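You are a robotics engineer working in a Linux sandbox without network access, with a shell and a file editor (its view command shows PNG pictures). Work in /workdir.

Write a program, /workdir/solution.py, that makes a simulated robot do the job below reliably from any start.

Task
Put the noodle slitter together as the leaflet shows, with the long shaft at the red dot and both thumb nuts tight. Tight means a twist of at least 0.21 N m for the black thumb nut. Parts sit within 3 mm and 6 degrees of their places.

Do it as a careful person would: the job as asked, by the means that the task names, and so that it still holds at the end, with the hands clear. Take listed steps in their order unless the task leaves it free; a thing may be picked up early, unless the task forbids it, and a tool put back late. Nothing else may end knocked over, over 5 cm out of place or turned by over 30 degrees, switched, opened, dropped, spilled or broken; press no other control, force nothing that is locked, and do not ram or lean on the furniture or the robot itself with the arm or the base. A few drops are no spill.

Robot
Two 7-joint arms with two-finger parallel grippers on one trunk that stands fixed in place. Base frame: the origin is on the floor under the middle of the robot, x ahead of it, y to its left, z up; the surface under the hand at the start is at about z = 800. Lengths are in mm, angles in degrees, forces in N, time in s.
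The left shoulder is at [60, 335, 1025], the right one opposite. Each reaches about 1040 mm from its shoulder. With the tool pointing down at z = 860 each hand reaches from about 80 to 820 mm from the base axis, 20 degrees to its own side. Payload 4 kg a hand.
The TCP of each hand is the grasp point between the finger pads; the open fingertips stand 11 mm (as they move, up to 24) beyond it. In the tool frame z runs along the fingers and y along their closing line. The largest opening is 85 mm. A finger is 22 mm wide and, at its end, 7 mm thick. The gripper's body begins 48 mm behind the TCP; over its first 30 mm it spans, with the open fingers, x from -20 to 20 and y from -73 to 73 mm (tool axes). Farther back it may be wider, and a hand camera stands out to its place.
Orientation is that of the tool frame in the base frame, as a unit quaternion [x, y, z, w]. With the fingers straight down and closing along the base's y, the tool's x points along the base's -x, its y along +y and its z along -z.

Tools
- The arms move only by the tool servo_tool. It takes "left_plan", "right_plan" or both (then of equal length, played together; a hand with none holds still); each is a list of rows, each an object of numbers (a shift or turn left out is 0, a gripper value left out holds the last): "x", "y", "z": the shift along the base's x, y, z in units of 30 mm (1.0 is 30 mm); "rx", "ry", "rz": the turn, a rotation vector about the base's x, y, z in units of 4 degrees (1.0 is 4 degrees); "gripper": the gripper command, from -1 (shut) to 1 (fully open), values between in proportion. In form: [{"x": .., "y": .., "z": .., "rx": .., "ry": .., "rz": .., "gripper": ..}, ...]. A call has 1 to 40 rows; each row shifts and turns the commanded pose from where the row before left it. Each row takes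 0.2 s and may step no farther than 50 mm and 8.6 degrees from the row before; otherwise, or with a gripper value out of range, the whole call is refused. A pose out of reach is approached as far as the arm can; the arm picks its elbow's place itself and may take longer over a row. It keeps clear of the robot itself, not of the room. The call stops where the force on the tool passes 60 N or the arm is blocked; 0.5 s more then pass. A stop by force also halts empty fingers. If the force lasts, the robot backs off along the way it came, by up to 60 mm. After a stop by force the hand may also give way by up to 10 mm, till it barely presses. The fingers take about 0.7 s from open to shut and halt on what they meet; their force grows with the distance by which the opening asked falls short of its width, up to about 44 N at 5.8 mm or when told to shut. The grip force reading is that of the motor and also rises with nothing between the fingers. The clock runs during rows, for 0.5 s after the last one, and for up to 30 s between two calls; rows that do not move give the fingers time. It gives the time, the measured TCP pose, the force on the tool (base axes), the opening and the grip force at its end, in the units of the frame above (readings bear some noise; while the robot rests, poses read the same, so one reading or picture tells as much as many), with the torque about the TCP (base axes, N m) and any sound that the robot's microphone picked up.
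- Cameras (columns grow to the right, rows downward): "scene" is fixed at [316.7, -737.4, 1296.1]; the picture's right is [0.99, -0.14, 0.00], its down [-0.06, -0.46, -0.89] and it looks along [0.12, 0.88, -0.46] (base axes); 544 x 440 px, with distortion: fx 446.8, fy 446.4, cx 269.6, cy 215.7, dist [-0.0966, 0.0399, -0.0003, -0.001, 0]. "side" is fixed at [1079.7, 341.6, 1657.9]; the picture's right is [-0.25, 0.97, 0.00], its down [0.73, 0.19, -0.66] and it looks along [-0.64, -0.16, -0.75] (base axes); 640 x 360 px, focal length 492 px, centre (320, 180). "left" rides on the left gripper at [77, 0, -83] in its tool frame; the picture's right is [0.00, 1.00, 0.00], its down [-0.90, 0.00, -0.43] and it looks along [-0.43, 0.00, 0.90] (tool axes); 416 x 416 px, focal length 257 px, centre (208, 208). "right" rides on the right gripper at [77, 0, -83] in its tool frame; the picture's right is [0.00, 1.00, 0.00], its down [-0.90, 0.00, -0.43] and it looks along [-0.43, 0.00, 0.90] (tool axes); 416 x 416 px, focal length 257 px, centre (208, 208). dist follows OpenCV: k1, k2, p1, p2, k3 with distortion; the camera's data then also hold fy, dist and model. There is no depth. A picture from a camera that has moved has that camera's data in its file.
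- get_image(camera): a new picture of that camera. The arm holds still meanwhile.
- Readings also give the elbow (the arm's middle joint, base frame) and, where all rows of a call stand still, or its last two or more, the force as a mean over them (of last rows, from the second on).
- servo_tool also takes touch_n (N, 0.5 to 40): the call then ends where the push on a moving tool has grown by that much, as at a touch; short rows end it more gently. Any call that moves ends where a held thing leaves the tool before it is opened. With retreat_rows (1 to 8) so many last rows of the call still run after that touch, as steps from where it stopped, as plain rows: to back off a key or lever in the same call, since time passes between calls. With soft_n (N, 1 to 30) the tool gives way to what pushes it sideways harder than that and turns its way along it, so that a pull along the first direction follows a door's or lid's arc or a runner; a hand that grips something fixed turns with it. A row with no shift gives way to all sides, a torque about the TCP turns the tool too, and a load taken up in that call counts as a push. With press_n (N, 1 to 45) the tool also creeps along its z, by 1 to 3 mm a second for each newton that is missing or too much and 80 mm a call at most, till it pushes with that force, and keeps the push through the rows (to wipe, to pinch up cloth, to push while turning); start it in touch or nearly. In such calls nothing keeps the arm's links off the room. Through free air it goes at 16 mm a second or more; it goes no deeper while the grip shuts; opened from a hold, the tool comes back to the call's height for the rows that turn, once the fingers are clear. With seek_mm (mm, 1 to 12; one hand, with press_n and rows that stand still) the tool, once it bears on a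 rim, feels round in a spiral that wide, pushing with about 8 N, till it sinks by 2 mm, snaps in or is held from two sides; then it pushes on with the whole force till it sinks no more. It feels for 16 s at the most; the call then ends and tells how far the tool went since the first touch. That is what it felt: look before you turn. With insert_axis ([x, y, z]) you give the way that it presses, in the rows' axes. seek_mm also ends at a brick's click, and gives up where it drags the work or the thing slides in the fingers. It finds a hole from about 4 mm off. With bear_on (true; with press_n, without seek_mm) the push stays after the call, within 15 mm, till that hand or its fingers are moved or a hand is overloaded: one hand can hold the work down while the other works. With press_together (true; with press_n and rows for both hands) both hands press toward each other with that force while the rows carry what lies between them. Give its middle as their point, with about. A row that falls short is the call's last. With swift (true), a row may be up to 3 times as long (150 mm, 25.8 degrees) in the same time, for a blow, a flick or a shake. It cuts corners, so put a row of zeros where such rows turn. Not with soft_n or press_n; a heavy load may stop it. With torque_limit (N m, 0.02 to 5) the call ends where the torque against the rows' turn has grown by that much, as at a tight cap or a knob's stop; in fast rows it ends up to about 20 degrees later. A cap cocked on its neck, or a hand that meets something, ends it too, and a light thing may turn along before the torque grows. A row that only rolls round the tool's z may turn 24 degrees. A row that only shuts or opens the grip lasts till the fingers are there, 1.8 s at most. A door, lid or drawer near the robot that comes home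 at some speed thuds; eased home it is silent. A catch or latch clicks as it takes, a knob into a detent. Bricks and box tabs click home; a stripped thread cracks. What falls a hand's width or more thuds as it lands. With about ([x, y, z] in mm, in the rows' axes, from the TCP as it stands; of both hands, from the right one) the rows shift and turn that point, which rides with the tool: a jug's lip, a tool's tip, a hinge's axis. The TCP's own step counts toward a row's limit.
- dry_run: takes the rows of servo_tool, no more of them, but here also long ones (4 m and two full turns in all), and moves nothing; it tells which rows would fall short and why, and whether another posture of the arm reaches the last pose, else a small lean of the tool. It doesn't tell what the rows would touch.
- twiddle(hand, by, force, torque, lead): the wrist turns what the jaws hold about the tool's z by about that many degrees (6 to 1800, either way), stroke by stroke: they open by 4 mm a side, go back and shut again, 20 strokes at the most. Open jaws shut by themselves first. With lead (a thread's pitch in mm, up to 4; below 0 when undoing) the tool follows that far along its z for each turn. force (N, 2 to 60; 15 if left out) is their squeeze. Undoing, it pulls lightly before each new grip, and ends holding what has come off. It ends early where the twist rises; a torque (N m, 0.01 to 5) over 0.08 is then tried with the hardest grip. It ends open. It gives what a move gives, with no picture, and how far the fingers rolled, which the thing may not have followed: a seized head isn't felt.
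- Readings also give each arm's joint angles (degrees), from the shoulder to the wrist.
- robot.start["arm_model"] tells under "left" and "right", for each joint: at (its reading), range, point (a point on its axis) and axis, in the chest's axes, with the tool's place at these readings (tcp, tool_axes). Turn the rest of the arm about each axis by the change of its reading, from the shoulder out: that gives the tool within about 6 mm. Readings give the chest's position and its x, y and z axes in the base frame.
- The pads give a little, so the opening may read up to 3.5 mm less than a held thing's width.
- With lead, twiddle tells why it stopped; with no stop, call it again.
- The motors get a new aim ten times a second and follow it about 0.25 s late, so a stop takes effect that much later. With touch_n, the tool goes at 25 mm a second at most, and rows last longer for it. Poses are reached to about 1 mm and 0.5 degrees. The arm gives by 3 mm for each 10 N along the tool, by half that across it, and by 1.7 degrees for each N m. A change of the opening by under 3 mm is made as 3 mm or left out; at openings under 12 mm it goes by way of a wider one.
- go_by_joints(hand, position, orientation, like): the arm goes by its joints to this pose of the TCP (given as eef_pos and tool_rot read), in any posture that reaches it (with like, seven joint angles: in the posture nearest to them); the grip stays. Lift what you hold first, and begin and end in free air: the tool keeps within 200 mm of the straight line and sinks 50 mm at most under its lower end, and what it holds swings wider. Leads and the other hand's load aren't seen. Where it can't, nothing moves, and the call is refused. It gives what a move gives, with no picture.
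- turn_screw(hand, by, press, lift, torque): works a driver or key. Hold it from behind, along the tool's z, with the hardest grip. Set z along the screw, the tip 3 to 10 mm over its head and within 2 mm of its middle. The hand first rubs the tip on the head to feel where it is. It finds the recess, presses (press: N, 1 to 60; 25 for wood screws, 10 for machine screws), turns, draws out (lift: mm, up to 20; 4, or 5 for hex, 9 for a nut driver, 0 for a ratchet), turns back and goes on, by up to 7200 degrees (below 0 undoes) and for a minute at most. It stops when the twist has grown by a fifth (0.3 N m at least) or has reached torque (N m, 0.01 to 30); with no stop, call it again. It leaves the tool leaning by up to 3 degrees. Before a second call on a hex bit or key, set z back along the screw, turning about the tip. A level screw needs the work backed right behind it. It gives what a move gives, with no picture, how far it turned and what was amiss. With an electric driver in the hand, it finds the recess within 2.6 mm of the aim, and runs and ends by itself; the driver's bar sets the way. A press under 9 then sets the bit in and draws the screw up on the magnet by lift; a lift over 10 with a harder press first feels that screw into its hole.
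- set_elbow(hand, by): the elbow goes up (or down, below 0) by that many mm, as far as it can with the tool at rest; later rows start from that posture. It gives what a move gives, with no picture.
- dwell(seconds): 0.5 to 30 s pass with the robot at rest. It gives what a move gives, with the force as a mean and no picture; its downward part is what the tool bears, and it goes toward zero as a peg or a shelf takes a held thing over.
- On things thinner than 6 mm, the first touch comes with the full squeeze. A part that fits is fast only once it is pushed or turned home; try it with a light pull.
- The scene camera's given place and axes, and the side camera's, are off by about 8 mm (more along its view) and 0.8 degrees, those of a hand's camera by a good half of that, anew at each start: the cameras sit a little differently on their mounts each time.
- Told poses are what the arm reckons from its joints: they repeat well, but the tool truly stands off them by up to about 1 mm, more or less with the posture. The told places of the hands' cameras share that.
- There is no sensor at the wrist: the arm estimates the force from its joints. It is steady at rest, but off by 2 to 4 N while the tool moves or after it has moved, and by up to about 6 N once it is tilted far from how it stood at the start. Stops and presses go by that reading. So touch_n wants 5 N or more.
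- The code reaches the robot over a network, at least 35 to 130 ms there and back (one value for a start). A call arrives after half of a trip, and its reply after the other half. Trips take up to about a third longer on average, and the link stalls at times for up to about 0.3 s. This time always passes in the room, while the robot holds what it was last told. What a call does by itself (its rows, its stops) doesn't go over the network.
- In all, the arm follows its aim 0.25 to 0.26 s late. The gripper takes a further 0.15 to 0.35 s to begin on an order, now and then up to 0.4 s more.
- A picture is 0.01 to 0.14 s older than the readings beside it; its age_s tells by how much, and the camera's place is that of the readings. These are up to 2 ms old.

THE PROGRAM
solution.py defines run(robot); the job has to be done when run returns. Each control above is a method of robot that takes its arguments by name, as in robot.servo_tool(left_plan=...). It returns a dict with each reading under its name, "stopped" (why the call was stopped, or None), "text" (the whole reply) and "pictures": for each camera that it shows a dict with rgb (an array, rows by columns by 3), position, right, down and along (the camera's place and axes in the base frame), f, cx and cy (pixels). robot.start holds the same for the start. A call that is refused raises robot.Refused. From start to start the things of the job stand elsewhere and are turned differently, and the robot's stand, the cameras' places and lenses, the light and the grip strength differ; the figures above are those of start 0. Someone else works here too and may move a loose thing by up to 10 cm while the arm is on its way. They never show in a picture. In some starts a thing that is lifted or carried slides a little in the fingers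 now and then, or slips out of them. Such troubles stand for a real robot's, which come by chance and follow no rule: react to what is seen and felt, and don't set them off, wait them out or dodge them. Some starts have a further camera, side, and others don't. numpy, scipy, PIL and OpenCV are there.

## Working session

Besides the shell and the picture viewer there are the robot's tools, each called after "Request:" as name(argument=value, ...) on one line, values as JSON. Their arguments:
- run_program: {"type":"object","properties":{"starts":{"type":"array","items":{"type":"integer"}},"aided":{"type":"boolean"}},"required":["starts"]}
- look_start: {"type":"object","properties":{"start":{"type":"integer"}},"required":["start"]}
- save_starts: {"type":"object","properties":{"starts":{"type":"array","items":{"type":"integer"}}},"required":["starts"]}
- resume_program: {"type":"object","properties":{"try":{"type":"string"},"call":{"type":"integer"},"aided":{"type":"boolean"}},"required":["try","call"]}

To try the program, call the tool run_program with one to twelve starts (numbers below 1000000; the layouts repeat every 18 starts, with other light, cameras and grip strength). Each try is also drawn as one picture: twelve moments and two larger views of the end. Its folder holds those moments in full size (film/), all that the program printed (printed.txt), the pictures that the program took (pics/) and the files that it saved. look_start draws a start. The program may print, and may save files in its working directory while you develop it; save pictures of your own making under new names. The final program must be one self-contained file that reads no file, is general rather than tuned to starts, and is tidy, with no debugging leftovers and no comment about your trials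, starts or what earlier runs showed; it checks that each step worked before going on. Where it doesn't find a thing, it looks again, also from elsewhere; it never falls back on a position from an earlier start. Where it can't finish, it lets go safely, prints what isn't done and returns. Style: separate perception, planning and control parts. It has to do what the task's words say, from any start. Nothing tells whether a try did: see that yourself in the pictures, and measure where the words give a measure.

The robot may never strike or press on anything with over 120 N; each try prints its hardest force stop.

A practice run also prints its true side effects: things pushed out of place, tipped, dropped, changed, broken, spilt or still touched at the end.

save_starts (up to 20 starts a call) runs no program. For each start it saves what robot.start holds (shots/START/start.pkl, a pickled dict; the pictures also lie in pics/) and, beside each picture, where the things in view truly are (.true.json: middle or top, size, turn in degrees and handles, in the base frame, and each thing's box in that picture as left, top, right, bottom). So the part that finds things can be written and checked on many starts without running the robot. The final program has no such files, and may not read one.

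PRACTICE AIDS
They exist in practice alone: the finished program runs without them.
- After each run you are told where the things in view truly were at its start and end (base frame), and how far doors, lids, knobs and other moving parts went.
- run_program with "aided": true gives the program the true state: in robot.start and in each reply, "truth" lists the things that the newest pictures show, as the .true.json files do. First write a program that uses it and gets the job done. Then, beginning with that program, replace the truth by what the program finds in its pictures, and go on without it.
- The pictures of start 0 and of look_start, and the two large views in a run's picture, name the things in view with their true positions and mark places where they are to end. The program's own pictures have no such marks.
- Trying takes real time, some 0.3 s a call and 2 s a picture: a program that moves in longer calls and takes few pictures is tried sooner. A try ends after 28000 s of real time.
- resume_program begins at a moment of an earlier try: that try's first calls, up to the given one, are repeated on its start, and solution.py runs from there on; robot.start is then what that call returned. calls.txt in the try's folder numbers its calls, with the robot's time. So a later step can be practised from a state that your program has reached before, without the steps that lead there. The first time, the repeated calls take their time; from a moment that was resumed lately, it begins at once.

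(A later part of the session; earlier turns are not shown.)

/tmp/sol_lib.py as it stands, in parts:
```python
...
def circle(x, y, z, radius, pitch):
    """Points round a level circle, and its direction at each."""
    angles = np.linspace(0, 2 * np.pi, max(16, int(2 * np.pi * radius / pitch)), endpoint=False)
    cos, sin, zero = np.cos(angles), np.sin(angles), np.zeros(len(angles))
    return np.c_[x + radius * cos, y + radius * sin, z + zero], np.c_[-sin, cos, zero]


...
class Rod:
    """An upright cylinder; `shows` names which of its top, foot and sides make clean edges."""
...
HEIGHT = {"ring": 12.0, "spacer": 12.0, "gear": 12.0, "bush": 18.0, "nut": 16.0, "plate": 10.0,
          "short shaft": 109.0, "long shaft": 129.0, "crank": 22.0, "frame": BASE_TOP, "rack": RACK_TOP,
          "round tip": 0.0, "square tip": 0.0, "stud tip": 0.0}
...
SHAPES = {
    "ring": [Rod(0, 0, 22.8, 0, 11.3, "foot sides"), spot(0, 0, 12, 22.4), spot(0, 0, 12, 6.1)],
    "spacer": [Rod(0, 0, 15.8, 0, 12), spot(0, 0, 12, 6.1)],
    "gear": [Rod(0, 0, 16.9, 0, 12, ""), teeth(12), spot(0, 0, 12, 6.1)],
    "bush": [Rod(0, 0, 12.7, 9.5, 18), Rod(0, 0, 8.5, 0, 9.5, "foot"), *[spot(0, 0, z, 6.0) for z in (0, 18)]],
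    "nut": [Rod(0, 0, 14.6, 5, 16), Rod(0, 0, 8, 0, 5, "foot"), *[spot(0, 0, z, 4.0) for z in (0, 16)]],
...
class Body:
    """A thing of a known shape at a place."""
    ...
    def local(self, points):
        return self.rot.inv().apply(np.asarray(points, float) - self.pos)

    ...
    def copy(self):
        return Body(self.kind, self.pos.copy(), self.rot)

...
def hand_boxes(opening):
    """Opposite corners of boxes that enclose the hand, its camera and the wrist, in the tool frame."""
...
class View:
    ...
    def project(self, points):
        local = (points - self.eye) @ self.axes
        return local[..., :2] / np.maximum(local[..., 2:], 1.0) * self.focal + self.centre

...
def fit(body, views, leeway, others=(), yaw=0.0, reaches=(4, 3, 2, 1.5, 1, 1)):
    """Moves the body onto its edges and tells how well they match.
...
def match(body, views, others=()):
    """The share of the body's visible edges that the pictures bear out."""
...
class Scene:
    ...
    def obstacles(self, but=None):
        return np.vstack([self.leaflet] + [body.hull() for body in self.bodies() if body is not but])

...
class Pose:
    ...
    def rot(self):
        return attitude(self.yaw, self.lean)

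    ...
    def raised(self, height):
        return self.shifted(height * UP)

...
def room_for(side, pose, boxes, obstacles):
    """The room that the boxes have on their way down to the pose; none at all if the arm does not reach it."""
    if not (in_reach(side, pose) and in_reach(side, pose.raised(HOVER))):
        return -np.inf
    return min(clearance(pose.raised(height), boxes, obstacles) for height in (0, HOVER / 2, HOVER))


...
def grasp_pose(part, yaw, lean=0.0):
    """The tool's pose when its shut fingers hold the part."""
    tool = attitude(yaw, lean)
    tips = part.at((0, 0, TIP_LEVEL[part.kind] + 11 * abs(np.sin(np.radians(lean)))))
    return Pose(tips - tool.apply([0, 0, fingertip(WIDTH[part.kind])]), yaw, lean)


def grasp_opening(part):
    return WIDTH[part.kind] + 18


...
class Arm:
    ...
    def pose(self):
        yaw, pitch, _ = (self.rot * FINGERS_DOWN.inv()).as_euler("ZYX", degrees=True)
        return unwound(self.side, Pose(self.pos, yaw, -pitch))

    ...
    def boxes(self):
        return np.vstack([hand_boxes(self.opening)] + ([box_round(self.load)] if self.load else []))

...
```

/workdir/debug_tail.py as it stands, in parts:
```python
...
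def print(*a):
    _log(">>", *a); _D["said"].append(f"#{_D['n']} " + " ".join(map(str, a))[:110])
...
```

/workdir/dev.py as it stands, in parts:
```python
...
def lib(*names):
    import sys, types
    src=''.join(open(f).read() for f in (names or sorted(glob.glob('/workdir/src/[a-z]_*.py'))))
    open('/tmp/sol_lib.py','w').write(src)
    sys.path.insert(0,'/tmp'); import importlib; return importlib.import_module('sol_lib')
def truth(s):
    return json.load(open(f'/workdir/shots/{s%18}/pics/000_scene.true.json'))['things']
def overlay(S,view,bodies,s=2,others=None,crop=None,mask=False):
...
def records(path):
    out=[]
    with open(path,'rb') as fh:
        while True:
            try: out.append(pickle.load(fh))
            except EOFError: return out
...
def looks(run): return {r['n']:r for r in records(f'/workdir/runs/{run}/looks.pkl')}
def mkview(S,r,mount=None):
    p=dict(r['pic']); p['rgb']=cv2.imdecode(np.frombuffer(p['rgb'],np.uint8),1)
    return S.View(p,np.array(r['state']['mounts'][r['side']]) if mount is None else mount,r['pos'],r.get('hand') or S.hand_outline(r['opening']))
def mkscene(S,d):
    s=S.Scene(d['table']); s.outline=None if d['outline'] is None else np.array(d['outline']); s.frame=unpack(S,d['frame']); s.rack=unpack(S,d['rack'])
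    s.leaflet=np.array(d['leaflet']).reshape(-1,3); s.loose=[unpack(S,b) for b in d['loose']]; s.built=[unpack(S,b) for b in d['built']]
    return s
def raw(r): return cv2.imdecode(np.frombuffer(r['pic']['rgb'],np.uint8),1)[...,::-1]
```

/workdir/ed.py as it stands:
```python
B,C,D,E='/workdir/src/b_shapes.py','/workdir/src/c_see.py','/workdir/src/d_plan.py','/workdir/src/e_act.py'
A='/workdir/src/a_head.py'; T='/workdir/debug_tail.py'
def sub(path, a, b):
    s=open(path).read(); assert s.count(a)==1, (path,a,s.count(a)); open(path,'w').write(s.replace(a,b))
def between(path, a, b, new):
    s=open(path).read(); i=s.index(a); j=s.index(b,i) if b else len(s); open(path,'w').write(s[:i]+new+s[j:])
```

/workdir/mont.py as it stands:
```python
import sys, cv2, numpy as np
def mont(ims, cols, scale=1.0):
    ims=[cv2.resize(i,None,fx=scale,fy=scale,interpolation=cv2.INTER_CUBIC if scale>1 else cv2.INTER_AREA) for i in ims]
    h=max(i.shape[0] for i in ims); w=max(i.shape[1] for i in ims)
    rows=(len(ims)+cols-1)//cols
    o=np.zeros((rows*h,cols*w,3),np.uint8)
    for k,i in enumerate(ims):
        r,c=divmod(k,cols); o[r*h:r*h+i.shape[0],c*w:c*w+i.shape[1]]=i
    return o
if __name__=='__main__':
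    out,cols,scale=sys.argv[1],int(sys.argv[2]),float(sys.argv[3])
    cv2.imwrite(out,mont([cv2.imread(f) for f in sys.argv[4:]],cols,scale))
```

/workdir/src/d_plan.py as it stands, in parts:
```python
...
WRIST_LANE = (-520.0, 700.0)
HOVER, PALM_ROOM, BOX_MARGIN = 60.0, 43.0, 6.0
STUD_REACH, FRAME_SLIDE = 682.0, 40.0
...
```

```bash
cd /workdir && cat > t29.py <<'EOF'
from dev import *
S=lib()
def signed(pose,boxes,ob):
    pts=pose.rot.inv().apply(ob-pose.pos)[:,None]
    g=np.maximum(boxes[:,0]-pts,pts-boxes[:,1])
    d=np.sqrt((np.maximum(g,0)**2).sum(2))+np.minimum(g.max(2),0)
    return d.min(0)
R=records('runs/026_start59/states.pkl')
for n,st in R:
    sc=mkscene(S,st)
    if len(sc.built) not in (11,18): continue
    kind='ring' if len(sc.built)==11 else 'nut'
    p=[q for q in sc.loose if q.kind==kind][0]
    print(n,p.pos,'in frame',sc.frame.local(p.pos),'rack',sc.rack.local(p.pos))
    ob=sc.obstacles(but=p); bx=S.hand_boxes(S.grasp_opening(p))
    for side in ('left','right'):
        for lean in range(-24,25,8):
            row=[]
            for yaw in range(0,360,15):
                r=S.room_for(side,S.grasp_pose(p,yaw,lean),bx,ob)
                row.append('%4d'%round(r) if r>-99 else '   .')
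            print(side[0],'%3d'%lean,''.join(row))
EOF
python3 t29.py | head -48; grep -A14 "step 11 build" runs/026_start59/log.txt | cut -c1-200
```

```text
259 [806.12 535.46 799.84] in frame [-389.32 -280.02    0.  ] rack [-167.25  158.91    0.  ]
l -24    .   .   .   .   .   .   .   .   .   .  -2  -5 -13 -17 -11 -21 -26   .   .   .   .   .   .   .
l -16    .   .   .   .   .   .   .   .   .   .   .  -8 -14 -12 -11 -18   .   .   .   .   .   .   .   .
l  -8    .   .   .   .   .   .   .   .   .   .   .   .   .   .   .   .   .   .   .   .   .   .   .   .
l   0    .   .   .   .   .   .   .   .   .   .   .   .   .   .   .   .   .   .   .   .   .   .   .   .
l   8    .   .   .   .   .   .   .   .   .   .   .   .   .   .   .   .   .   .   .   .   .   .   .   .
l  16    .   .   . -18   .   .   .   .   .   .   .   .   .   .   .   .   .   .   .   .   .   .   .  -8
l  24    .   .   . -21 -26   .   .   .   .   .   .   .   .   .   .   .   .   .   .   .   .   .   5  -5
r -24    .   .   .   .   .   .   .   .   .   .   .   .   .   .   .   .   .   .   .   .   .   .   .   .
r -16    .   .   .   .   .   .   .   .   .   .   .   .   .   .   .   .   .   .   .   .   .   .   .   .
r  -8    .   .   .   .   .   .   .   .   .   .   .   .   .   .   .   .   .   .   .   .   .   .   .   .
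r   0    .   .   .   .   .   .   .   .   .   .   .   .   .   .   .   .   .   .   .   .   .   .   .   .
r   8    .   .   .   .   .   .   .   .   .   .   .   .   .   .   .   .   .   .   .   .   .   .   .   .
r  16    .   .   .   .   .   .   .   .   .   .   .   .   .   .   .   .   .   .   .   .   .   .   .   .
r  24    .   .   .   .   .   .   .   .   .   .   .   .   .   .   .   .   .   .   .   .   .   .   .   .
== call 259 t=516.2 step 11 build ring
  fit#261 refit_loose ring m=0.80 pos [806.42 534.1  799.84] d [-0.9  -0.95  0.  ] yaw -0.0 (+0.0) tilt 0.0 TRUE [807.0, 534.0, 806.0] foot 800.0 yaw -90.0 tilt 0
  #263 servo_tool {'touch_n': 8.0} pos [800.7, 532.3, 826.5] F [-0.3, -0.7, -1.1] Tz -0.18 w 64.4 stop=  
  #264 grip 0 -> 44.4 pos [800.5 532.1 826.3]
  #266 servo_tool {} pos [797.0, 532.0, 946.3] F [0.9, 1.2, -0.8] Tz -0.2 w 21.1 stop=row 4 (left hand): the held thing left the tool  
>> Trouble with the ring: the ring slipped out of the fingers
== call 267 t=529.8 step 11 recover ring
  #268 grip 64 -> 63.6 pos [ 329.6 -479.  1119.7]
  #269 grip 16 -> 15.9 pos [797.1 531.7 946. ]
  stock table 799.8 (array([444.79, 220.56, 799.84]), -174.7) (array([583.05, 472.46, 799.84]), -121.0) 9 built 11 lack {}
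  PLACES [([426.0, 126.0], 0.2)]
  #291 untwist left load=None [154. -67.  94.  29.  75. 108. 110.] -> [-11.  12.   1.  76.  -0.  92.   1.]
STRAY ring 297 [804.0, 535.0, 806.0] views [289, 293, 295, 297] 0.75 [805.11 535.07 805.84] tilt 0 to 0  TRUE [806.0, 534.0, 806.0] foot 800.0 yaw -90.0 tilt 0 [(0, 0.75), (90, 0.32)]
STRAY ring 306 [805.0, 535.0, 806.0] views [300, 302, 304, 306] 0.78 [805.2  534.8  805.84] tilt 0 to 0  TRUE [806.0, 534.0, 806.0] foot 800.0 yaw -90.0 tilt 0 [(0, 0.78), (90, 0.31)]
  fit#308 refit_loose ring m=0.80 pos [805.21 533.62 799.84] d [-0.39 -0.78  0.  ] yaw -0.0 (-0.0) tilt 0.0 TRUE [806.0, 534.0, 806.0] foot 800.0 yaw -90.0 tilt 0Traceback (most recent call last):
  File "/workdir/t29.py", line 13, in <module>
    p=[q for q in sc.loose if q.kind==kind][0]
      ~~~~~~~~~~~~~~~~~~~~~~~~~~~~~~~~~~~~~^^^
IndexError: list index out of range
```

```bash
cd /workdir && ls -d runs/*_start{5,23,41,59}; for d in runs/*_start{23,41,59}; do echo $d; grep -n "80[0-9]\.[0-9]*, 53[0-9]\|>>\|SET DOWN" $d/log.txt | cut -c1-170 | head -12; done; python3 -c "
from dev import *
for t in truth(5):
    if 'leaf' in t['name'] or 'ring' in t['name'] or 'stand' in t['name']: print(t)
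"
```

```text
runs/005_start5
runs/006_start5
runs/007_start5
runs/013_start23
runs/018_start41
runs/026_start59
runs/013_start23
50:>> Trouble with the spacer: the spacer is not where it was
164:  fit#250 refit_loose ring m=0.64 pos [806.29 532.96 799.7 ] d [-0.64 -0.58  0.  ] yaw 0.0 (+0.0) tilt 0.0 TRUE [807.0, 534.0, 806.0] foot 800.0 yaw -90.0 tilt 0
165:  #252 servo_tool {'touch_n': 8.0} pos [800.2, 532.1, 826.6] F [1.9, 2.0, -0.1] Tz 0.02 w 64.4 stop=  
233:>> Trouble with the gear: the gear stands 10 mm too high
253:>> Trouble with the plate: the fingers missed the plate
263:>> Trouble with the plate: the fingers missed the plate
273:>> Trouble with the plate: the fingers missed the plate
283:>> Trouble with the plate: the fingers missed the plate
293:>> Trouble with the plate: the fingers missed the plate
294:>> Stopped: the plate could not be fitted
297:>> Not fitted: plate, bush, bush, nut, nut, crank
runs/018_start41
27:  #102 SET DOWN short shaft [360.4  -92.15 806.55] tilt 90 lean 0
36:  #130 SET DOWN short shaft [375.48 -40.73 855.08] tilt 0 lean -54
39:>> RESULT short shaft lacking []
57:>> trouble long shaft there is no way to take up the fallen long shaft
82:  #265 SET DOWN crank [489.5  508.97 811.55] tilt 90 lean 32
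91:  #292 SET DOWN crank [494.84 499.38 811.7 ] tilt 1 lean -58
96:>> trouble crank there is no way to take up the fallen long shaft
112:>> trouble nut there is no way to take up the fallen long shaft
135:  #450 SET DOWN bush [398.04 653.77 813.27] tilt 90 lean -0
144:  #477 SET DOWN bush [403.49 650.54 809.6 ] tilt 0 lean 38
149:>> trouble bush there is no way to take up the fallen long shaft
152:>> Not fitted: short shaft, long shaft, ring, spacer, ring, spacer, ring, spacer, ring, spacer, ring, spacer, gear, gear, plate, bush, bush, nut, nut, crank
runs/026_start59
176:  #241 SET DOWN spacer [ 509.92 -114.82  805.92] tilt 0 lean 0
193:  fit#261 refit_loose ring m=0.80 pos [806.42 534.1  799.84] d [-0.9  -0.95  0.  ] yaw -0.0 (+0.0) tilt 0.0 TRUE [807.0, 534.0, 806.0] foot 800.0 yaw -90.0 tilt 0
194:  #263 servo_tool {'touch_n': 8.0} pos [800.7, 532.3, 826.5] F [-0.3, -0.7, -1.1] Tz -0.18 w 64.4 stop=  
197:>> Trouble with the ring: the ring slipped out of the fingers
204:STRAY ring 297 [804.0, 535.0, 806.0] views [289, 293, 295, 297] 0.75 [805.11 535.07 805.84] tilt 0 to 0  TRUE [806.0, 534.0, 806.0] foot 800.0 yaw -90.0 tilt 0 [(0, 0
205:STRAY ring 306 [805.0, 535.0, 806.0] views [300, 302, 304, 306] 0.78 [805.2  534.8  805.84] tilt 0 to 0  TRUE [806.0, 534.0, 806.0] foot 800.0 yaw -90.0 tilt 0 [(0, 0
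206:  fit#308 refit_loose ring m=0.80 pos [805.21 533.62 799.84] d [-0.39 -0.78  0.  ] yaw -0.0 (-0.0) tilt 0.0 TRUE [806.0, 534.0, 806.0] foot 800.0 yaw -90.0 tilt 0
212:  #317 SET DOWN ring [629.87 619.26 805.87] tilt 0 lean -16
339:>> Trouble with the nut: the right arm was stopped: stopped in row 18 (right hand): the force on the tool passed its limit at 60 N (the readings are from after the st
371:  #501 SET DOWN nut [360.3   50.78 807.88] tilt 0 lean 0
445:>> The slitter is assembled.
{'name': 'steel slitting ring', 'centre': [650.0, 308.0, 806.0], 'size': [46.0, 46.0, 12.0], 'yaw': 146.0, 'tilt': 0, 'foot_top_z': [800.0, 812.0], 'box': [203, 229, 224, 243]}
{'name': 'steel slitting ring', 'centre': [347.0, 581.0, 806.0], 'size': [46.0, 46.0, 12.0], 'yaw': -171.0, 'tilt': 0, 'foot_top_z': [800.0, 812.0], 'box': [294, 338, 326, 365]}
{'name': 'steel slitting ring', 'centre': [539.0, 675.0, 806.0], 'size': [46.0, 46.0, 12.0], 'yaw': -39.0, 'tilt': 0, 'foot_top_z': [800.0, 812.0], 'box': [147, 345, 181, 373]}
{'name': 'steel slitting ring', 'centre': [397.0, 446.0, 806.0], 'size': [46.0, 46.0, 12.0], 'yaw': -118.0, 'tilt': 0, 'foot_top_z': [800.0, 812.0], 'box': [292, 285, 318, 305]}
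{'name': 'steel slitting ring', 'centre': [807.0, 534.0, 806.0], 'size': [46.0, 46.0, 12.0], 'yaw': -90.0, 'tilt': 0, 'foot_top_z': [800.0, 812.0], 'box': [73, 265, 98, 283]}
{'name': 'bearing plate', 'centre': [558.0, 39.0, 805.0], 'size': [184.0, 40.0, 10.0], 'yaw': -105.0, 'tilt': 0, 'foot_top_z': [800.0, 810.0], 'box': [267, 184, 317, 212]}
```

```bash
cd /workdir && cat > t29.py <<'EOF'
from dev import *
S=lib()
def signed(pose,boxes,ob):
    pts=pose.rot.inv().apply(ob-pose.pos)[:,None]
    g=np.maximum(boxes[:,0]-pts,pts-boxes[:,1])
    d=np.sqrt((np.maximum(g,0)**2).sum(2))+np.minimum(g.max(2),0)
    i,j=np.unravel_index(d.argmin(),d.shape)
    return round(d.min()),j,ob[i].round(),pts[i,0].round()
st=dict(records('runs/026_start59/states.pkl'))[259]
sc=mkscene(S,st); p=[q for q in sc.loose if q.kind=='ring'][0]
ob=sc.obstacles(but=p); bx=S.hand_boxes(S.grasp_opening(p))
for yaw,lean in ((165,-16),(180,-16),(195,-16),(150,-24),(330,24)):
    print(yaw,lean,[signed(S.grasp_pose(p,yaw,lean).raised(h),bx,ob) for h in (0,60)])
print(sc.leaflet[[0,21,-22,-1]])
L=looks('026_start59')
ims=[]
for n,r in list(L.items())[:40]:
    v=mkview(S,r,np.array(st['mounts'][r['side']]))
    if r['side']=='left' and r['why']=='tour' and len(ims)<6 and r['pos'][1]>100:
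        im=np.ascontiguousarray(v.rgb[...,::-1].clip(0,255).astype(np.uint8))
        P=sc.leaflet.reshape(30,22,3); P=np.vstack([P[0],P[-1],P[:,0],P[:,-1]]); P=P[(P-v.eye)@v.axes[:,2]>30]
        for q in v.project(P): cv2.circle(im,tuple(q.round().astype(int)),1,(0,0,255),-1)
        ims.append(im)
cv2.imwrite('/tmp/a.png',np.vstack([np.hstack(ims[:3]),np.hstack(ims[3:6])]))
EOF
python3 t29.py
```

```text
165 -16 [(-3, np.int64(0), array([762., 475., 890.]), array([ -3.,  70., -66.])), (0, np.int64(0), array([784., 476., 928.]), array([ 11.,  63., -40.]))]
180 -16 [(0, np.int64(0), array([762., 475., 890.]), array([-20.,  61., -71.])), (-14, np.int64(0), array([791., 476., 941.]), array([  6.,  59., -54.]))]
195 -16 [(-1, np.int64(2), array([791., 476., 941.]), array([   9.,   53., -116.])), (-12, np.int64(0), array([791., 476., 941.]), array([ -8.,  53., -59.]))]
150 -24 [(6, np.int64(0), array([754., 474., 877.]), array([ 15.,  79., -47.])), (-2, np.int64(1), array([820., 478., 992.]), array([ 88.,  43., -76.]))]
330 24 [(6, np.int64(0), array([754., 474., 877.]), array([-15., -79., -47.])), (9, np.int64(8), array([776., 476., 915.]), array([-23., -67., -20.]))]
[[ 710.6  472.2  799.8]
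 [ 864.2  480.2 1069. ]
 [ 733.5   32.8  799.8]
 [ 887.2   40.8 1069. ]]
```

View /tmp/a.png

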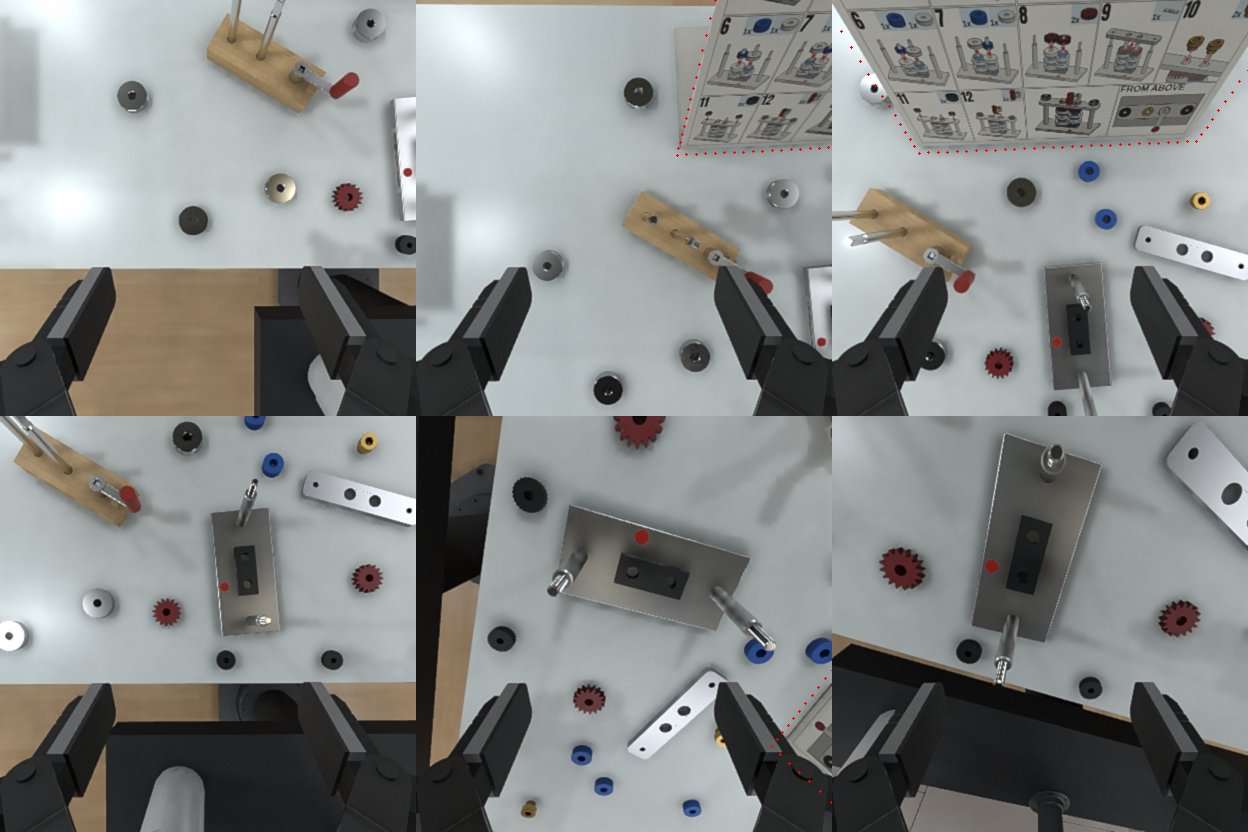

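```bash
cd /workdir && python3 - <<'EOF'
from ed import *
sub(D,"60.0, 43.0, 6.0","60.0, 43.0, 15.0")
EOF
grep -H "STRAY short" runs/0{18,19,2?}_start*/log.txt | cut -c1-220; grep -c "short shaft slipped" runs/02?_start*/log.txt | grep -v ":0"; grep -h "slipped out" runs/02?_start*/log.txt | sort | uniq -c; ls -d runs/02?_start* | wc -l
```

```text
runs/018_start40/log.txt:STRAY short shaft 100 [468.0, 96.0, 806.0] views [94, 96, 98, 100] 0.52 [445.99 118.66 805.59] tilt 90 to -28  TRUE [442.0, 114.0, 806.0] foot 798.0 yaw -118.0 tilt 90 [(90, 0.52), (100, 0.28), (
runs/018_start40/log.txt:STRAY short shaft 109 [446.0, 119.0, 806.0] views [103, 105, 107, 109] 0.47 [446.26 117.56 805.59] tilt 90 to -29  TRUE [442.0, 114.0, 806.0] foot 798.0 yaw -118.0 tilt 90 [(90, 0.47), (80, 0.35)
runs/018_start40/log.txt:STRAY short shaft 159 [446.0, 118.0, 806.0] views [151, 155, 157, 159] 0.51 [444.69 117.34 805.59] tilt 90 to -29  TRUE [442.0, 114.0, 806.0] foot 798.0 yaw -118.0 tilt 90 [(90, 0.51), (80, 0.29)
runs/018_start40/log.txt:STRAY short shaft 168 [445.0, 117.0, 806.0] views [162, 164, 166, 168] 0.47 [442.24 119.52 805.59] tilt 90 to 150  TRUE [442.0, 114.0, 806.0] foot 798.0 yaw -118.0 tilt 90 [(90, 0.47), (80, 0.34)
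runs/018_start40/log.txt:STRAY short shaft 186 [483.0, 47.0, 806.0] views [180, 182, 184, 186] 0.49 [478.32  51.68 805.59] tilt 90 to -120  TRUE [483.0, 50.0, 806.0] foot 799.0 yaw -30.0 tilt 90 [(90, 0.49), (0, 0.21)]
runs/018_start40/log.txt:STRAY short shaft 195 [478.0, 52.0, 806.0] views [189, 191, 193, 195] 0.49 [478.39  52.31 805.59] tilt 90 to 59  TRUE [483.0, 50.0, 806.0] foot 799.0 yaw -30.0 tilt 90 [(90, 0.49), (0, 0.14)]
runs/018_start40/log.txt:STRAY short shaft 214 [534.0, 88.0, 806.0] views [208, 210, 212, 214] 0.52 [530.05  94.09 805.59] tilt 90 to 46  TRUE [533.0, 89.0, 806.0] foot 799.0 yaw 134.0 tilt 90 [(90, 0.52), (0, 0.17)]
runs/018_start40/log.txt:STRAY short shaft 223 [530.0, 94.0, 806.0] views [217, 219, 221, 223] 0.42 [528.44  92.44 805.59] tilt 90 to -134  TRUE [533.0, 89.0, 806.0] foot 799.0 yaw 134.0 tilt 90 [(90, 0.42), (0, 0.14)]
runs/018_start40/log.txt:STRAY short shaft 241 [541.0, 109.0, 854.0] views [235, 237, 239, 241] 0.54 [540.06 109.16 854.19] tilt 0 to 0  TRUE [541.0, 110.0, 855.0] foot 800.0 yaw -67.0 tilt 0 [(0, 0.54), (90, 0.38), (100
runs/018_start40/log.txt:STRAY short shaft 250 [540.0, 109.0, 854.0] views [244, 246, 248, 250] 0.45 [540.18 109.06 854.19] tilt 0 to 0  TRUE [541.0, 110.0, 855.0] foot 800.0 yaw -67.0 tilt 0 [(0, 0.45), (90, 0.33), (100
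runs/018_start41/log.txt:STRAY short shaft 82 [326.0, -32.0, 807.0] views [76, 78, 80, 82] 0.61 [312.71 -38.04 806.45] tilt 90 to -8  TRUE [314.0, -31.0, 806.0] foot 799.0 yaw -97.0 tilt 90 [(90, 0.61), (0, 0.32)]
runs/018_start41/log.txt:STRAY short shaft 92 [313.0, -38.0, 806.0] views [86, 88, 90, 92] 0.49 [314.27 -28.   806.45] tilt 90 to 175  TRUE [314.0, -31.0, 806.0] foot 799.0 yaw -97.0 tilt 90 [(90, 0.49), (0, 0.27)]
runs/018_start41/log.txt:STRAY short shaft 111 [360.0, -92.0, 807.0] views [105, 107, 109, 111] 0.54 [357.37 -92.03 806.45] tilt 90 to 75  TRUE [361.0, -92.0, 806.0] foot 799.0 yaw -15.0 tilt 90 [(90, 0.54), (0, 0.29)]
runs/018_start41/log.txt:STRAY short shaft 120 [357.0, -92.0, 806.0] views [114, 116, 118, 120] 0.48 [357.24 -91.09 806.45] tilt 90 to -104  TRUE [361.0, -92.0, 806.0] foot 799.0 yaw -15.0 tilt 90 [(90, 0.48), (0, 0.26)]
runs/018_start41/log.txt:STRAY short shaft 138 [375.0, -41.0, 855.0] views [132, 134, 136, 138] 0.69 [375.24 -40.85 855.05] tilt 0 to 0  TRUE [376.0, -40.0, 855.0] foot 800.0 yaw -95.0 tilt 0 [(0, 0.69), (90, 0.28)]
runs/018_start41/log.txt:STRAY short shaft 147 [375.0, -41.0, 855.0] views [141, 143, 145, 147] 0.58 [375.19 -40.55 855.05] tilt 0 to 0  TRUE [376.0, -40.0, 855.0] foot 800.0 yaw -95.0 tilt 0 [(0, 0.58), (90, 0.24)]
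runs/018_start42/log.txt:STRAY short shaft 83 [304.0, 460.0, 806.0] views [75, 77, 81, 83] 0.53 [340.01 468.09 805.99] tilt 90 to 22  TRUE [338.0, 474.0, 806.0] foot 800.0 yaw -67.0 tilt 90 [(90, 0.53), (0, 0.26)]
runs/018_start42/log.txt:STRAY short shaft 92 [340.0, 468.0, 806.0] views [86, 88, 90, 92] 0.47 [338.3  469.33 805.99] tilt 90 to -155  TRUE [338.0, 474.0, 806.0] foot 800.0 yaw -67.0 tilt 90 [(90, 0.47), (0, 0.11)]
runs/018_start42/log.txt:STRAY short shaft 110 [338.0, 514.0, 806.0] views [104, 106, 108, 110] 0.53 [337.92 508.2  805.99] tilt 90 to 163  TRUE [340.0, 514.0, 806.0] foot 799.0 yaw -105.0 tilt 90 [(90, 0.53), (0, 0.26)]
runs/018_start42/log.txt:STRAY short shaft 119 [338.0, 508.0, 806.0] views [113, 115, 117, 119] 0.52 [339.11 508.95 805.99] tilt 90 to -16  TRUE [340.0, 514.0, 806.0] foot 799.0 yaw -105.0 tilt 90 [(90, 0.52), (0, 0.24)]
runs/018_start42/log.txt:STRAY short shaft 140 [360.0, 530.0, 855.0] views [134, 136, 138, 140] 0.57 [357.82 529.29 854.59] tilt 0 to 0  TRUE [358.0, 529.0, 855.0] foot 800.0 yaw 112.0 tilt 180 [(0, 0.57), (90, 0.31)]
runs/018_start42/log.txt:STRAY short shaft 149 [358.0, 529.0, 855.0] views [143, 145, 147, 149] 0.46 [357.73 529.75 854.59] tilt 0 to 0  TRUE [358.0, 529.0, 855.0] foot 800.0 yaw 112.0 tilt 180 [(0, 0.46), (90, 0.24)]
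runs/019_start49/log.txt:STRAY short shaft 84 [570.0, 156.0, 806.0] views [78, 80, 82, 84] 0.65 [581.13 185.66 805.55] tilt 90 to 78  TRUE [582.0, 185.0, 806.0] foot 798.0 yaw -12.0 tilt 90 [(90, 0.65), (0, 0.17)]
runs/019_start49/log.txt:STRAY short shaft 93 [581.0, 186.0, 806.0] views [87, 89, 91, 93] 0.63 [582.   186.68 805.55] tilt 90 to 79  TRUE [582.0, 185.0, 806.0] foot 798.0 yaw -12.0 tilt 90 [(90, 0.63), (0, 0.21)]
runs/019_start49/log.txt:STRAY short shaft 111 [569.0, 95.0, 854.0] views [105, 107, 109, 111] 0.58 [569.62  95.79 854.15] tilt 0 to 0  [(0, 0.58), (80, 0.19), (90, 0.18)]
runs/019_start49/log.txt:STRAY short shaft 120 [570.0, 96.0, 854.0] views [114, 116, 118, 120] 0.47 [569.9   95.64 854.15] tilt 0 to 0  [(0, 0.47), (90, 0.16), (80, 0.14), (100, 0.14)]
runs/019_start49/log.txt:STRAY short shaft 180 [508.0, 184.0, 806.0] views [174, 176, 178, 180] 0.38 [471.92 209.36 854.15] tilt 0 to 0  TRUE [468.0, 212.0, 869.0] foot 814.0 yaw -42.0 tilt 180 [(0, 0.38), (30, 0.16)]
runs/019_start49/log.txt:STRAY short shaft 189 [472.0, 209.0, 854.0] views [183, 185, 187, 189] 0.58 [468.52 211.28 854.15] tilt 0 to 0  TRUE [468.0, 212.0, 869.0] foot 814.0 yaw -42.0 tilt 180 [(0, 0.58), (90, 0.17)]
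runs/026_start64/log.txt:STRAY short shaft 88 [516.0, -134.0, 806.0] views [82, 84, 86, 88] 0.72 [ 518.25 -121.99  806.19] tilt 90 to -94  TRUE [518.0, -123.0, 806.0] foot 800.0 yaw 176.0 tilt 90 [(90, 0.72), (0, 0.28)]
runs/026_start64/log.txt:STRAY short shaft 97 [518.0, -122.0, 806.0] views [91, 93, 95, 97] 0.69 [ 518.57 -122.96  806.19] tilt 90 to -94  TRUE [518.0, -123.0, 806.0] foot 800.0 yaw 176.0 tilt 90 [(90, 0.69), (0, 0.26)]
runs/026_start64/log.txt:STRAY short shaft 119 [524.0, -69.0, 855.0] views [113, 115, 117, 119] 0.73 [524.09 -69.7  854.79] tilt 0 to 0  TRUE [524.0, -69.0, 855.0] foot 800.0 yaw 154.0 tilt 0 [(0, 0.73), (90, 0.1)]
runs/026_start64/log.txt:STRAY short shaft 128 [524.0, -70.0, 855.0] views [122, 124, 126, 128] 0.62 [524.07 -69.95 854.79] tilt 0 to 0  TRUE [524.0, -69.0, 855.0] foot 800.0 yaw 154.0 tilt 0 [(0, 0.62), (90, 0.09)]
runs/026_start64/log.txt:1
      2 >> Trouble with the bush: the bush slipped out of the fingers
      1 >> Trouble with the gear: the gear slipped out of the fingers
      1 >> Trouble with the long shaft: the long shaft slipped out of the fingers
      1 >> Trouble with the plate: the plate slipped out of the fingers
      2 >> Trouble with the ring: the ring slipped out of the fingers
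      1 >> Trouble with the short shaft: the short shaft slipped out of the fingers
      1 >> Trouble with the spacer: the spacer slipped out of the fingers
23
```

```bash
cd /workdir && cat > t29.py <<'EOF'
from dev import *
S=lib()
rows=[]
for run,ns,c in (('018_start41',(141,143,145,147),(375.2,-40.5,909)),('026_start64',(122,124,126,128),(524,-70,909)),('018_start42',(143,145,147,149),(357.7,529.7,909)),('019_start49',(183,185,187,189),(468.5,211.3,923))):
    L=looks(run); row=[]
    for n in ns:
        v=mkview(S,L[n]); v.rgb=raw(L[n])[...,::-1].astype(np.float32)
        row.append(overlay(S,v,[],s=5,crop=(np.array(c,float),80)))
        row.append(overlay(S,v,[],s=5,crop=(np.array(c,float)-[0,0,109],80)))
    rows.append(np.hstack(row))
cv2.imwrite('/tmp/a.png',np.vstack(rows))
EOF
python3 t29.py
```

```text
Traceback (most recent call last):
  File "/workdir/t29.py", line 5, in <module>
    L=looks(run); row=[]
  File "/workdir/dev.py", line 43, in looks
    def looks(run): return {r['n']:r for r in records(f'/workdir/runs/{run}/looks.pkl')}
                                              ~~~~~~~^^^^^^^^^^^^^^^^^^^^^^^^^^^^^^^^^^
  File "/workdir/dev.py", line 38, in records
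    with open(path,'rb') as fh:
         ~~~~^^^^^^^^^^^
FileNotFoundError: [Errno 2] No such file or directory: '/workdir/runs/018_start41/looks.pkl'
```

View /tmp/a.png

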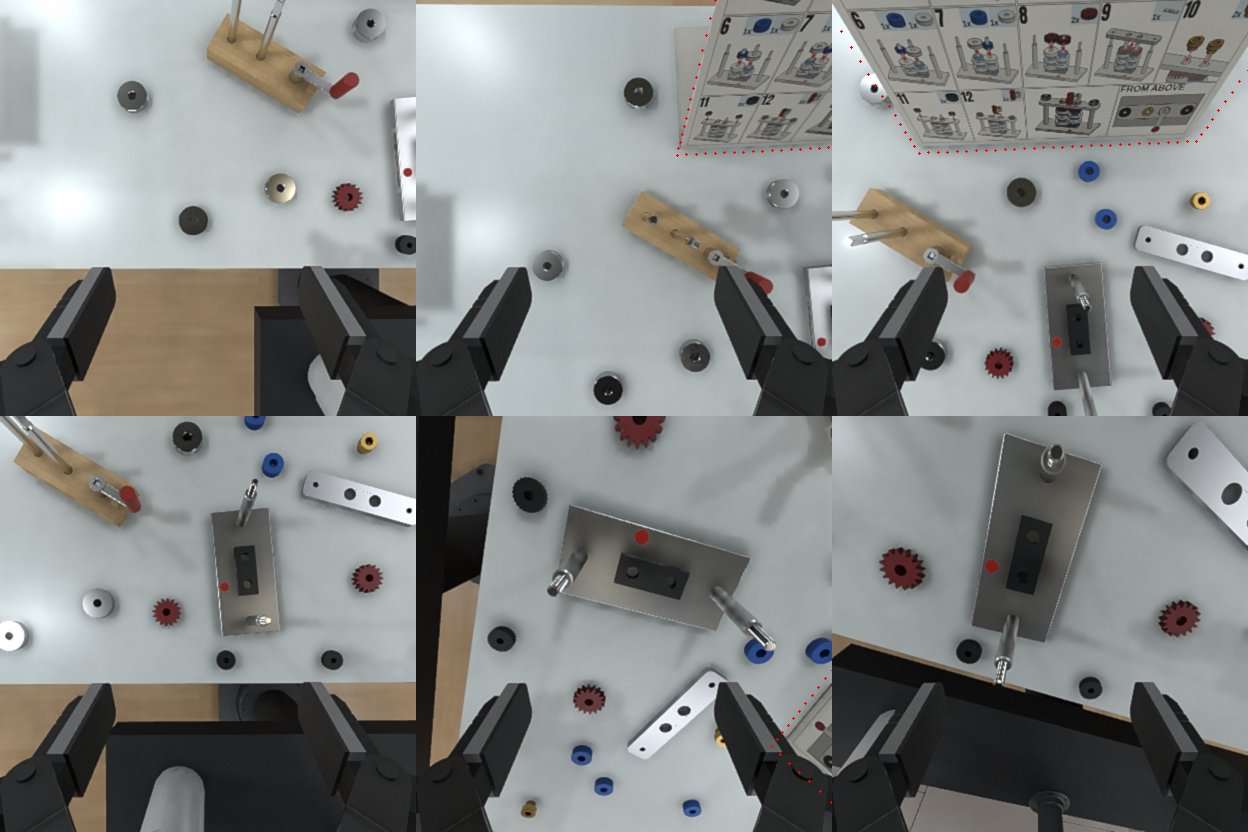

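```bash
cd /workdir && ls runs/018_start4[0-2] runs/019_start49 runs/026_start64 | head -70; ls runs/018_start42/pics | head -8; ls runs/018_start42/pics | wc -l; df -h . | tail -1
```

```text
runs/018_start40:
background.npy
calls.txt
film.png
fits.pkl
log.txt
printed.txt
solution.py
states.pkl

runs/018_start41:
background.npy
calls.txt
film.png
fits.pkl
log.txt
printed.txt
solution.py
states.pkl

runs/018_start42:
background.npy
calls.txt
film.png
fits.pkl
log.txt
printed.txt
solution.py
states.pkl

runs/019_start49:
background.npy
calls.txt
film.png
fits.pkl
log.txt
looks.pkl
printed.txt
solution.py
states.pkl

runs/026_start64:
background.npy
calls.txt
film
film.png
fits.pkl
log.txt
looks.pkl
pics
printed.txt
solution.py
states.pkl
0
/dev/vda        252G  3.2G   78G   4% /ls: cannot access 'runs/018_start42/pics': No such file or directory
ls: cannot access 'runs/018_start42/pics': No such file or directory
```

```bash
cd /workdir && cat > t29.py <<'EOF'
from dev import *
S=lib()
rows=[]
for run,ns,c in (('026_start64',(122,124,126,128),(524,-70,909)),('026_start64',(113,115,117,119),(524,-70,909)),('019_start49',(114,116,118,120),(569.9,95.6,909)),('019_start49',(105,107,109,111),(569.9,95.6,909)),('019_start49',(183,185,187,189),(468.5,211.3,923))):
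    L=looks(run); row=[]
    for n in ns:
        v=mkview(S,L[n]); v.rgb=raw(L[n])[...,::-1].astype(np.float32)
        row.append(overlay(S,v,[],s=5,crop=(np.array(c,float),80)))
        row.append(overlay(S,v,[],s=5,crop=(np.array(c,float)-[0,0,109],80)))
    rows.append(np.hstack(row))
cv2.imwrite('/tmp/a.png',np.vstack(rows))
EOF
python3 t29.py
```

```text
(no output)
```

View /tmp/a.png

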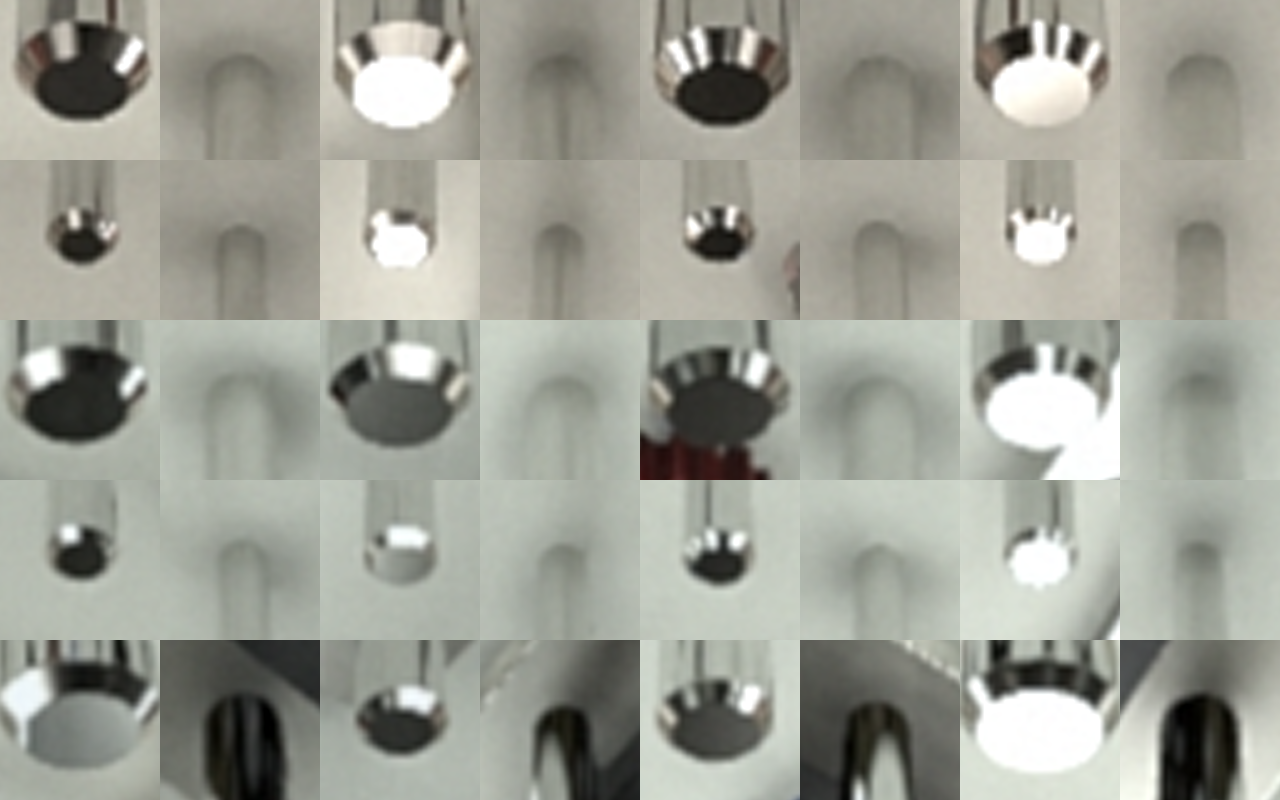

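```bash
cd /workdir && grep -H "TRUE.*tilt 1[78][0-9]" runs/*/log.txt | grep -v shaft | sed -E 's/pos.*TRUE/TRUE/' | cut -c1-200 | head -30; ls runs/*/looks.pkl | cut -d/ -f2 | tr '\n' ' '
```

```text
runs/015_start29/log.txt:  fit#291 refit_loose ring m=0.77 TRUE [359.0, 477.0, 806.0] foot 800.0 yaw 48.0 tilt 180
runs/015_start29/log.txt:  fit#297 find_load ring m=0.55 TRUE [546.0, 146.0, 966.0] foot 960.0 yaw -71.0 tilt 180
runs/015_start29/log.txt:  fit#297 find_load ring m=0.68 TRUE [546.0, 146.0, 966.0] foot 960.0 yaw -71.0 tilt 180
runs/015_start29/log.txt:  fit#313 find_built ring m=0.77 TRUE [549.0, 116.0, 881.0] foot 875.0 yaw -72.0 tilt 180
runs/015_start29/log.txt:  fit#313 find_built ring m=0.76 TRUE [549.0, 116.0, 881.0] foot 875.0 yaw -72.0 tilt 180
008_start0 008_start3 009_start0 010_start3 011_start3 012_start3 013_start18 013_start19 013_start21 013_start22 013_start23 013_start24 013_start25 014_start21 015_start26 015_start27 015_start28 015_start29 015_start30 015_start31 015_start32 015_start33 016_start34 016_start35 016_start36 017_start38 017_start39 019_start43 019_start44 019_start45 019_start46 019_start47 019_start48 019_start49 019_start50 020_start49 021_start50 022_start49 023_start52 023_start54 023_start55 023_start56 023_start57 023_start58 024_start53 025_start53 026_start59 026_start60 026_start61 026_start62 026_start63 026_start64 026_start65 026_start66 026_start67 026_start69 
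```

```bash
cd /workdir && grep "refit_loose ring\|find_load ring" runs/015_start29/log.txt | cut -c1-200; cat > t29.py <<'EOF'
from dev import *
import re
S=lib()
L=looks('015_start29'); row=[];row2=[]
for l in open('runs/015_start29/log.txt'):
    m=re.match(r'  fit#(\d+) refit_loose ring m=\S+ pos \[([^\]]*)\]',l)
    if m:
        n=int(m.group(1)); c=np.array(m.group(2).split(),float)+[0,0,12]
        v=mkview(S,L[n]); v.rgb=raw(L[n])[...,::-1].astype(np.float32)
        im=overlay(S,v,[],s=4,crop=(c,130)).copy(); cv2.putText(im,str(n),(3,14),0,.5,(0,0,255)); row.append(im)
row+= [row[0]*0]*(8-len(row))
cv2.imwrite('/tmp/a.png',np.vstack([np.hstack(row[:4]),np.hstack(row[4:8])]))
EOF
python3 t29.py
```

```text
  fit#86 refit_loose ring m=0.78 pos [338.44 227.8  799.79] d [-0.14  0.31  0.  ] yaw 0.0 (+0.0) tilt 0.0 TRUE [339.0, 228.0, 806.0] foot 800.0 yaw -83.0 tilt 0
  fit#92 find_load ring m=0.55 pos [547.   146.85 959.39] d [-0.01 -0.    0.  ] yaw -71.1 (+0.0) tilt 0.2 TRUE [547.0, 147.0, 966.0] foot 960.0 yaw -154.0 tilt 0
  fit#92 find_load ring m=0.69 pos [547.01 146.95 959.95] d [-0.01  0.1   0.55] yaw -71.0 (+0.0) tilt 1.1 TRUE [547.0, 147.0, 966.0] foot 960.0 yaw -154.0 tilt 0
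  fit#122 refit_loose ring m=0.75 pos [448.78 334.83 799.79] d [-1.01 -0.04  0.  ] yaw 0.0 (-0.0) tilt 0.0 TRUE [449.0, 335.0, 806.0] foot 800.0 yaw -167.0 tilt 0
  fit#128 find_load ring m=0.50 pos [549.15 107.59 959.79] d [-0.25 -0.02  0.  ] yaw -85.8 (+0.0) tilt 0.0 TRUE [549.0, 108.0, 966.0] foot 960.0 yaw 108.0 tilt 0
  fit#128 find_load ring m=0.73 pos [549.14 108.16 959.99] d [-0.26  0.56  0.2 ] yaw -85.8 (+0.0) tilt 1.4 TRUE [549.0, 108.0, 966.0] foot 960.0 yaw 108.0 tilt 0
  fit#154 refit_loose ring m=0.77 pos [324.47 366.59 799.79] d [-0.93 -0.07  0.  ] yaw -0.0 (-0.0) tilt 0.0 TRUE [325.0, 367.0, 806.0] foot 800.0 yaw -79.0 tilt 0
  fit#160 find_load ring m=0.43 pos [547.03 147.05 959.29] d [-0. -0.  0.] yaw -86.1 (+0.0) tilt 0.1 TRUE [547.0, 147.0, 966.0] foot 959.0 yaw -161.0 tilt 0
  fit#160 find_load ring m=0.68 pos [546.71 147.68 959.66] d [-0.33  0.63  0.37] yaw -86.1 (-0.0) tilt 1.5 TRUE [547.0, 147.0, 966.0] foot 959.0 yaw -161.0 tilt 0
  fit#186 refit_loose ring m=0.71 pos [364.7  455.04 799.79] d [-1.34  0.23  0.  ] yaw 0.0 (-0.0) tilt 0.0 TRUE [365.0, 455.0, 806.0] foot 800.0 yaw -107.0 tilt 0
  fit#192 find_load ring m=0.38 pos [548.45 106.01 959.99] d [0.15 0.01 0.  ] yaw -70.9 (+0.0) tilt 0.2 TRUE [548.0, 107.0, 966.0] foot 960.0 yaw -178.0 tilt 0
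  fit#192 find_load ring m=0.74 pos [547.99 106.79 960.52] d [-0.3   0.79  0.53] yaw -70.8 (+0.0) tilt 1.2 TRUE [548.0, 107.0, 966.0] foot 960.0 yaw -178.0 tilt 0
  fit#257 refit_loose ring m=0.72 pos [333.53 532.21 799.79] d [-1.34  0.25  0.  ] yaw -0.0 (-0.0) tilt 0.0 TRUE [333.0, 533.0, 806.0] foot 800.0 yaw -167.0 tilt 0
  fit#291 refit_loose ring m=0.77 pos [359.   476.   799.79] d [-0.48 -0.49  0.  ] yaw -0.0 (+0.0) tilt 0.0 TRUE [359.0, 477.0, 806.0] foot 800.0 yaw 48.0 tilt 180
  fit#297 find_load ring m=0.55 pos [546.   146.06 959.79] d [-0.07 -0.    0.  ] yaw -115.7 (+0.0) tilt 0.2 TRUE [546.0, 146.0, 966.0] foot 960.0 yaw -71.0 tilt 180
  fit#297 find_load ring m=0.68 pos [546.   146.31 960.13] d [-0.07  0.24  0.33] yaw -115.7 (-0.0) tilt 1.4 TRUE [546.0, 146.0, 966.0] foot 960.0 yaw -71.0 tilt 180
```

View /tmp/a.png

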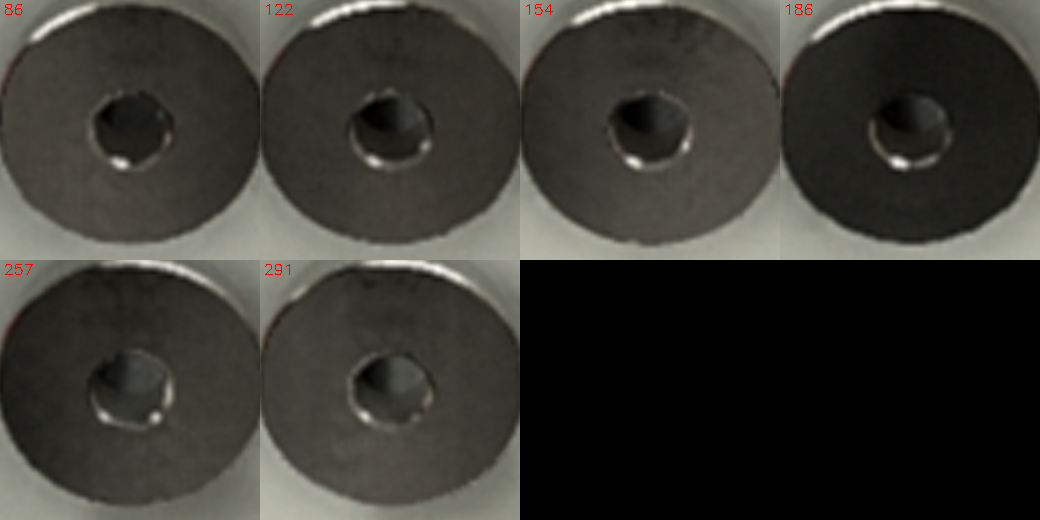

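```bash
cd /workdir && cat > t29.py <<'EOF'
from dev import *
S=lib()
for run,ns,c in (('026_start64',(122,124,126,128),(524,-70,909.3)),('026_start64',(113,115,117,119),(524,-70,909.3)),('019_start49',(114,116,118,120),(569.9,95.6,908.7)),('019_start49',(105,107,109,111),(569.9,95.6,908.7)),('019_start49',(183,185,187,189),(468.5,211.3,922.7))):
    L=looks(run); V=[mkview(S,L[n]) for n in ns]; out=[]
    for ch in (1.0,1.3,1.5,1.8,2.0,2.3,2.5,2.8):
        S.SHAPES['x']=[S.Rod(0,0,5.9,-14,-ch,'top'),S.Rod(0,0,6-ch,-ch,0,'top')]; S.HEIGHT['x']=0
        b=S.Body('x',np.array(c)); out.append(round(S.fit(b,V,(1,1,1,0,0,0),reaches=(2,1.5,1,1)),2))
    print(run,out)
EOF
python3 t29.py
```

```text
026_start64 [0.57, 0.6, 0.63, 0.7, 0.7, 0.62, 0.55, 0.34]
026_start64 [0.64, 0.67, 0.69, 0.72, 0.73, 0.72, 0.7, 0.63]
019_start49 [0.55, 0.59, 0.63, 0.61, 0.54, 0.37, 0.37, 0.33]
019_start49 [0.56, 0.59, 0.62, 0.63, 0.63, 0.63, 0.6, 0.54]
019_start49 [0.55, 0.65, 0.62, 0.51, 0.45, 0.42, 0.4, 0.38]
```

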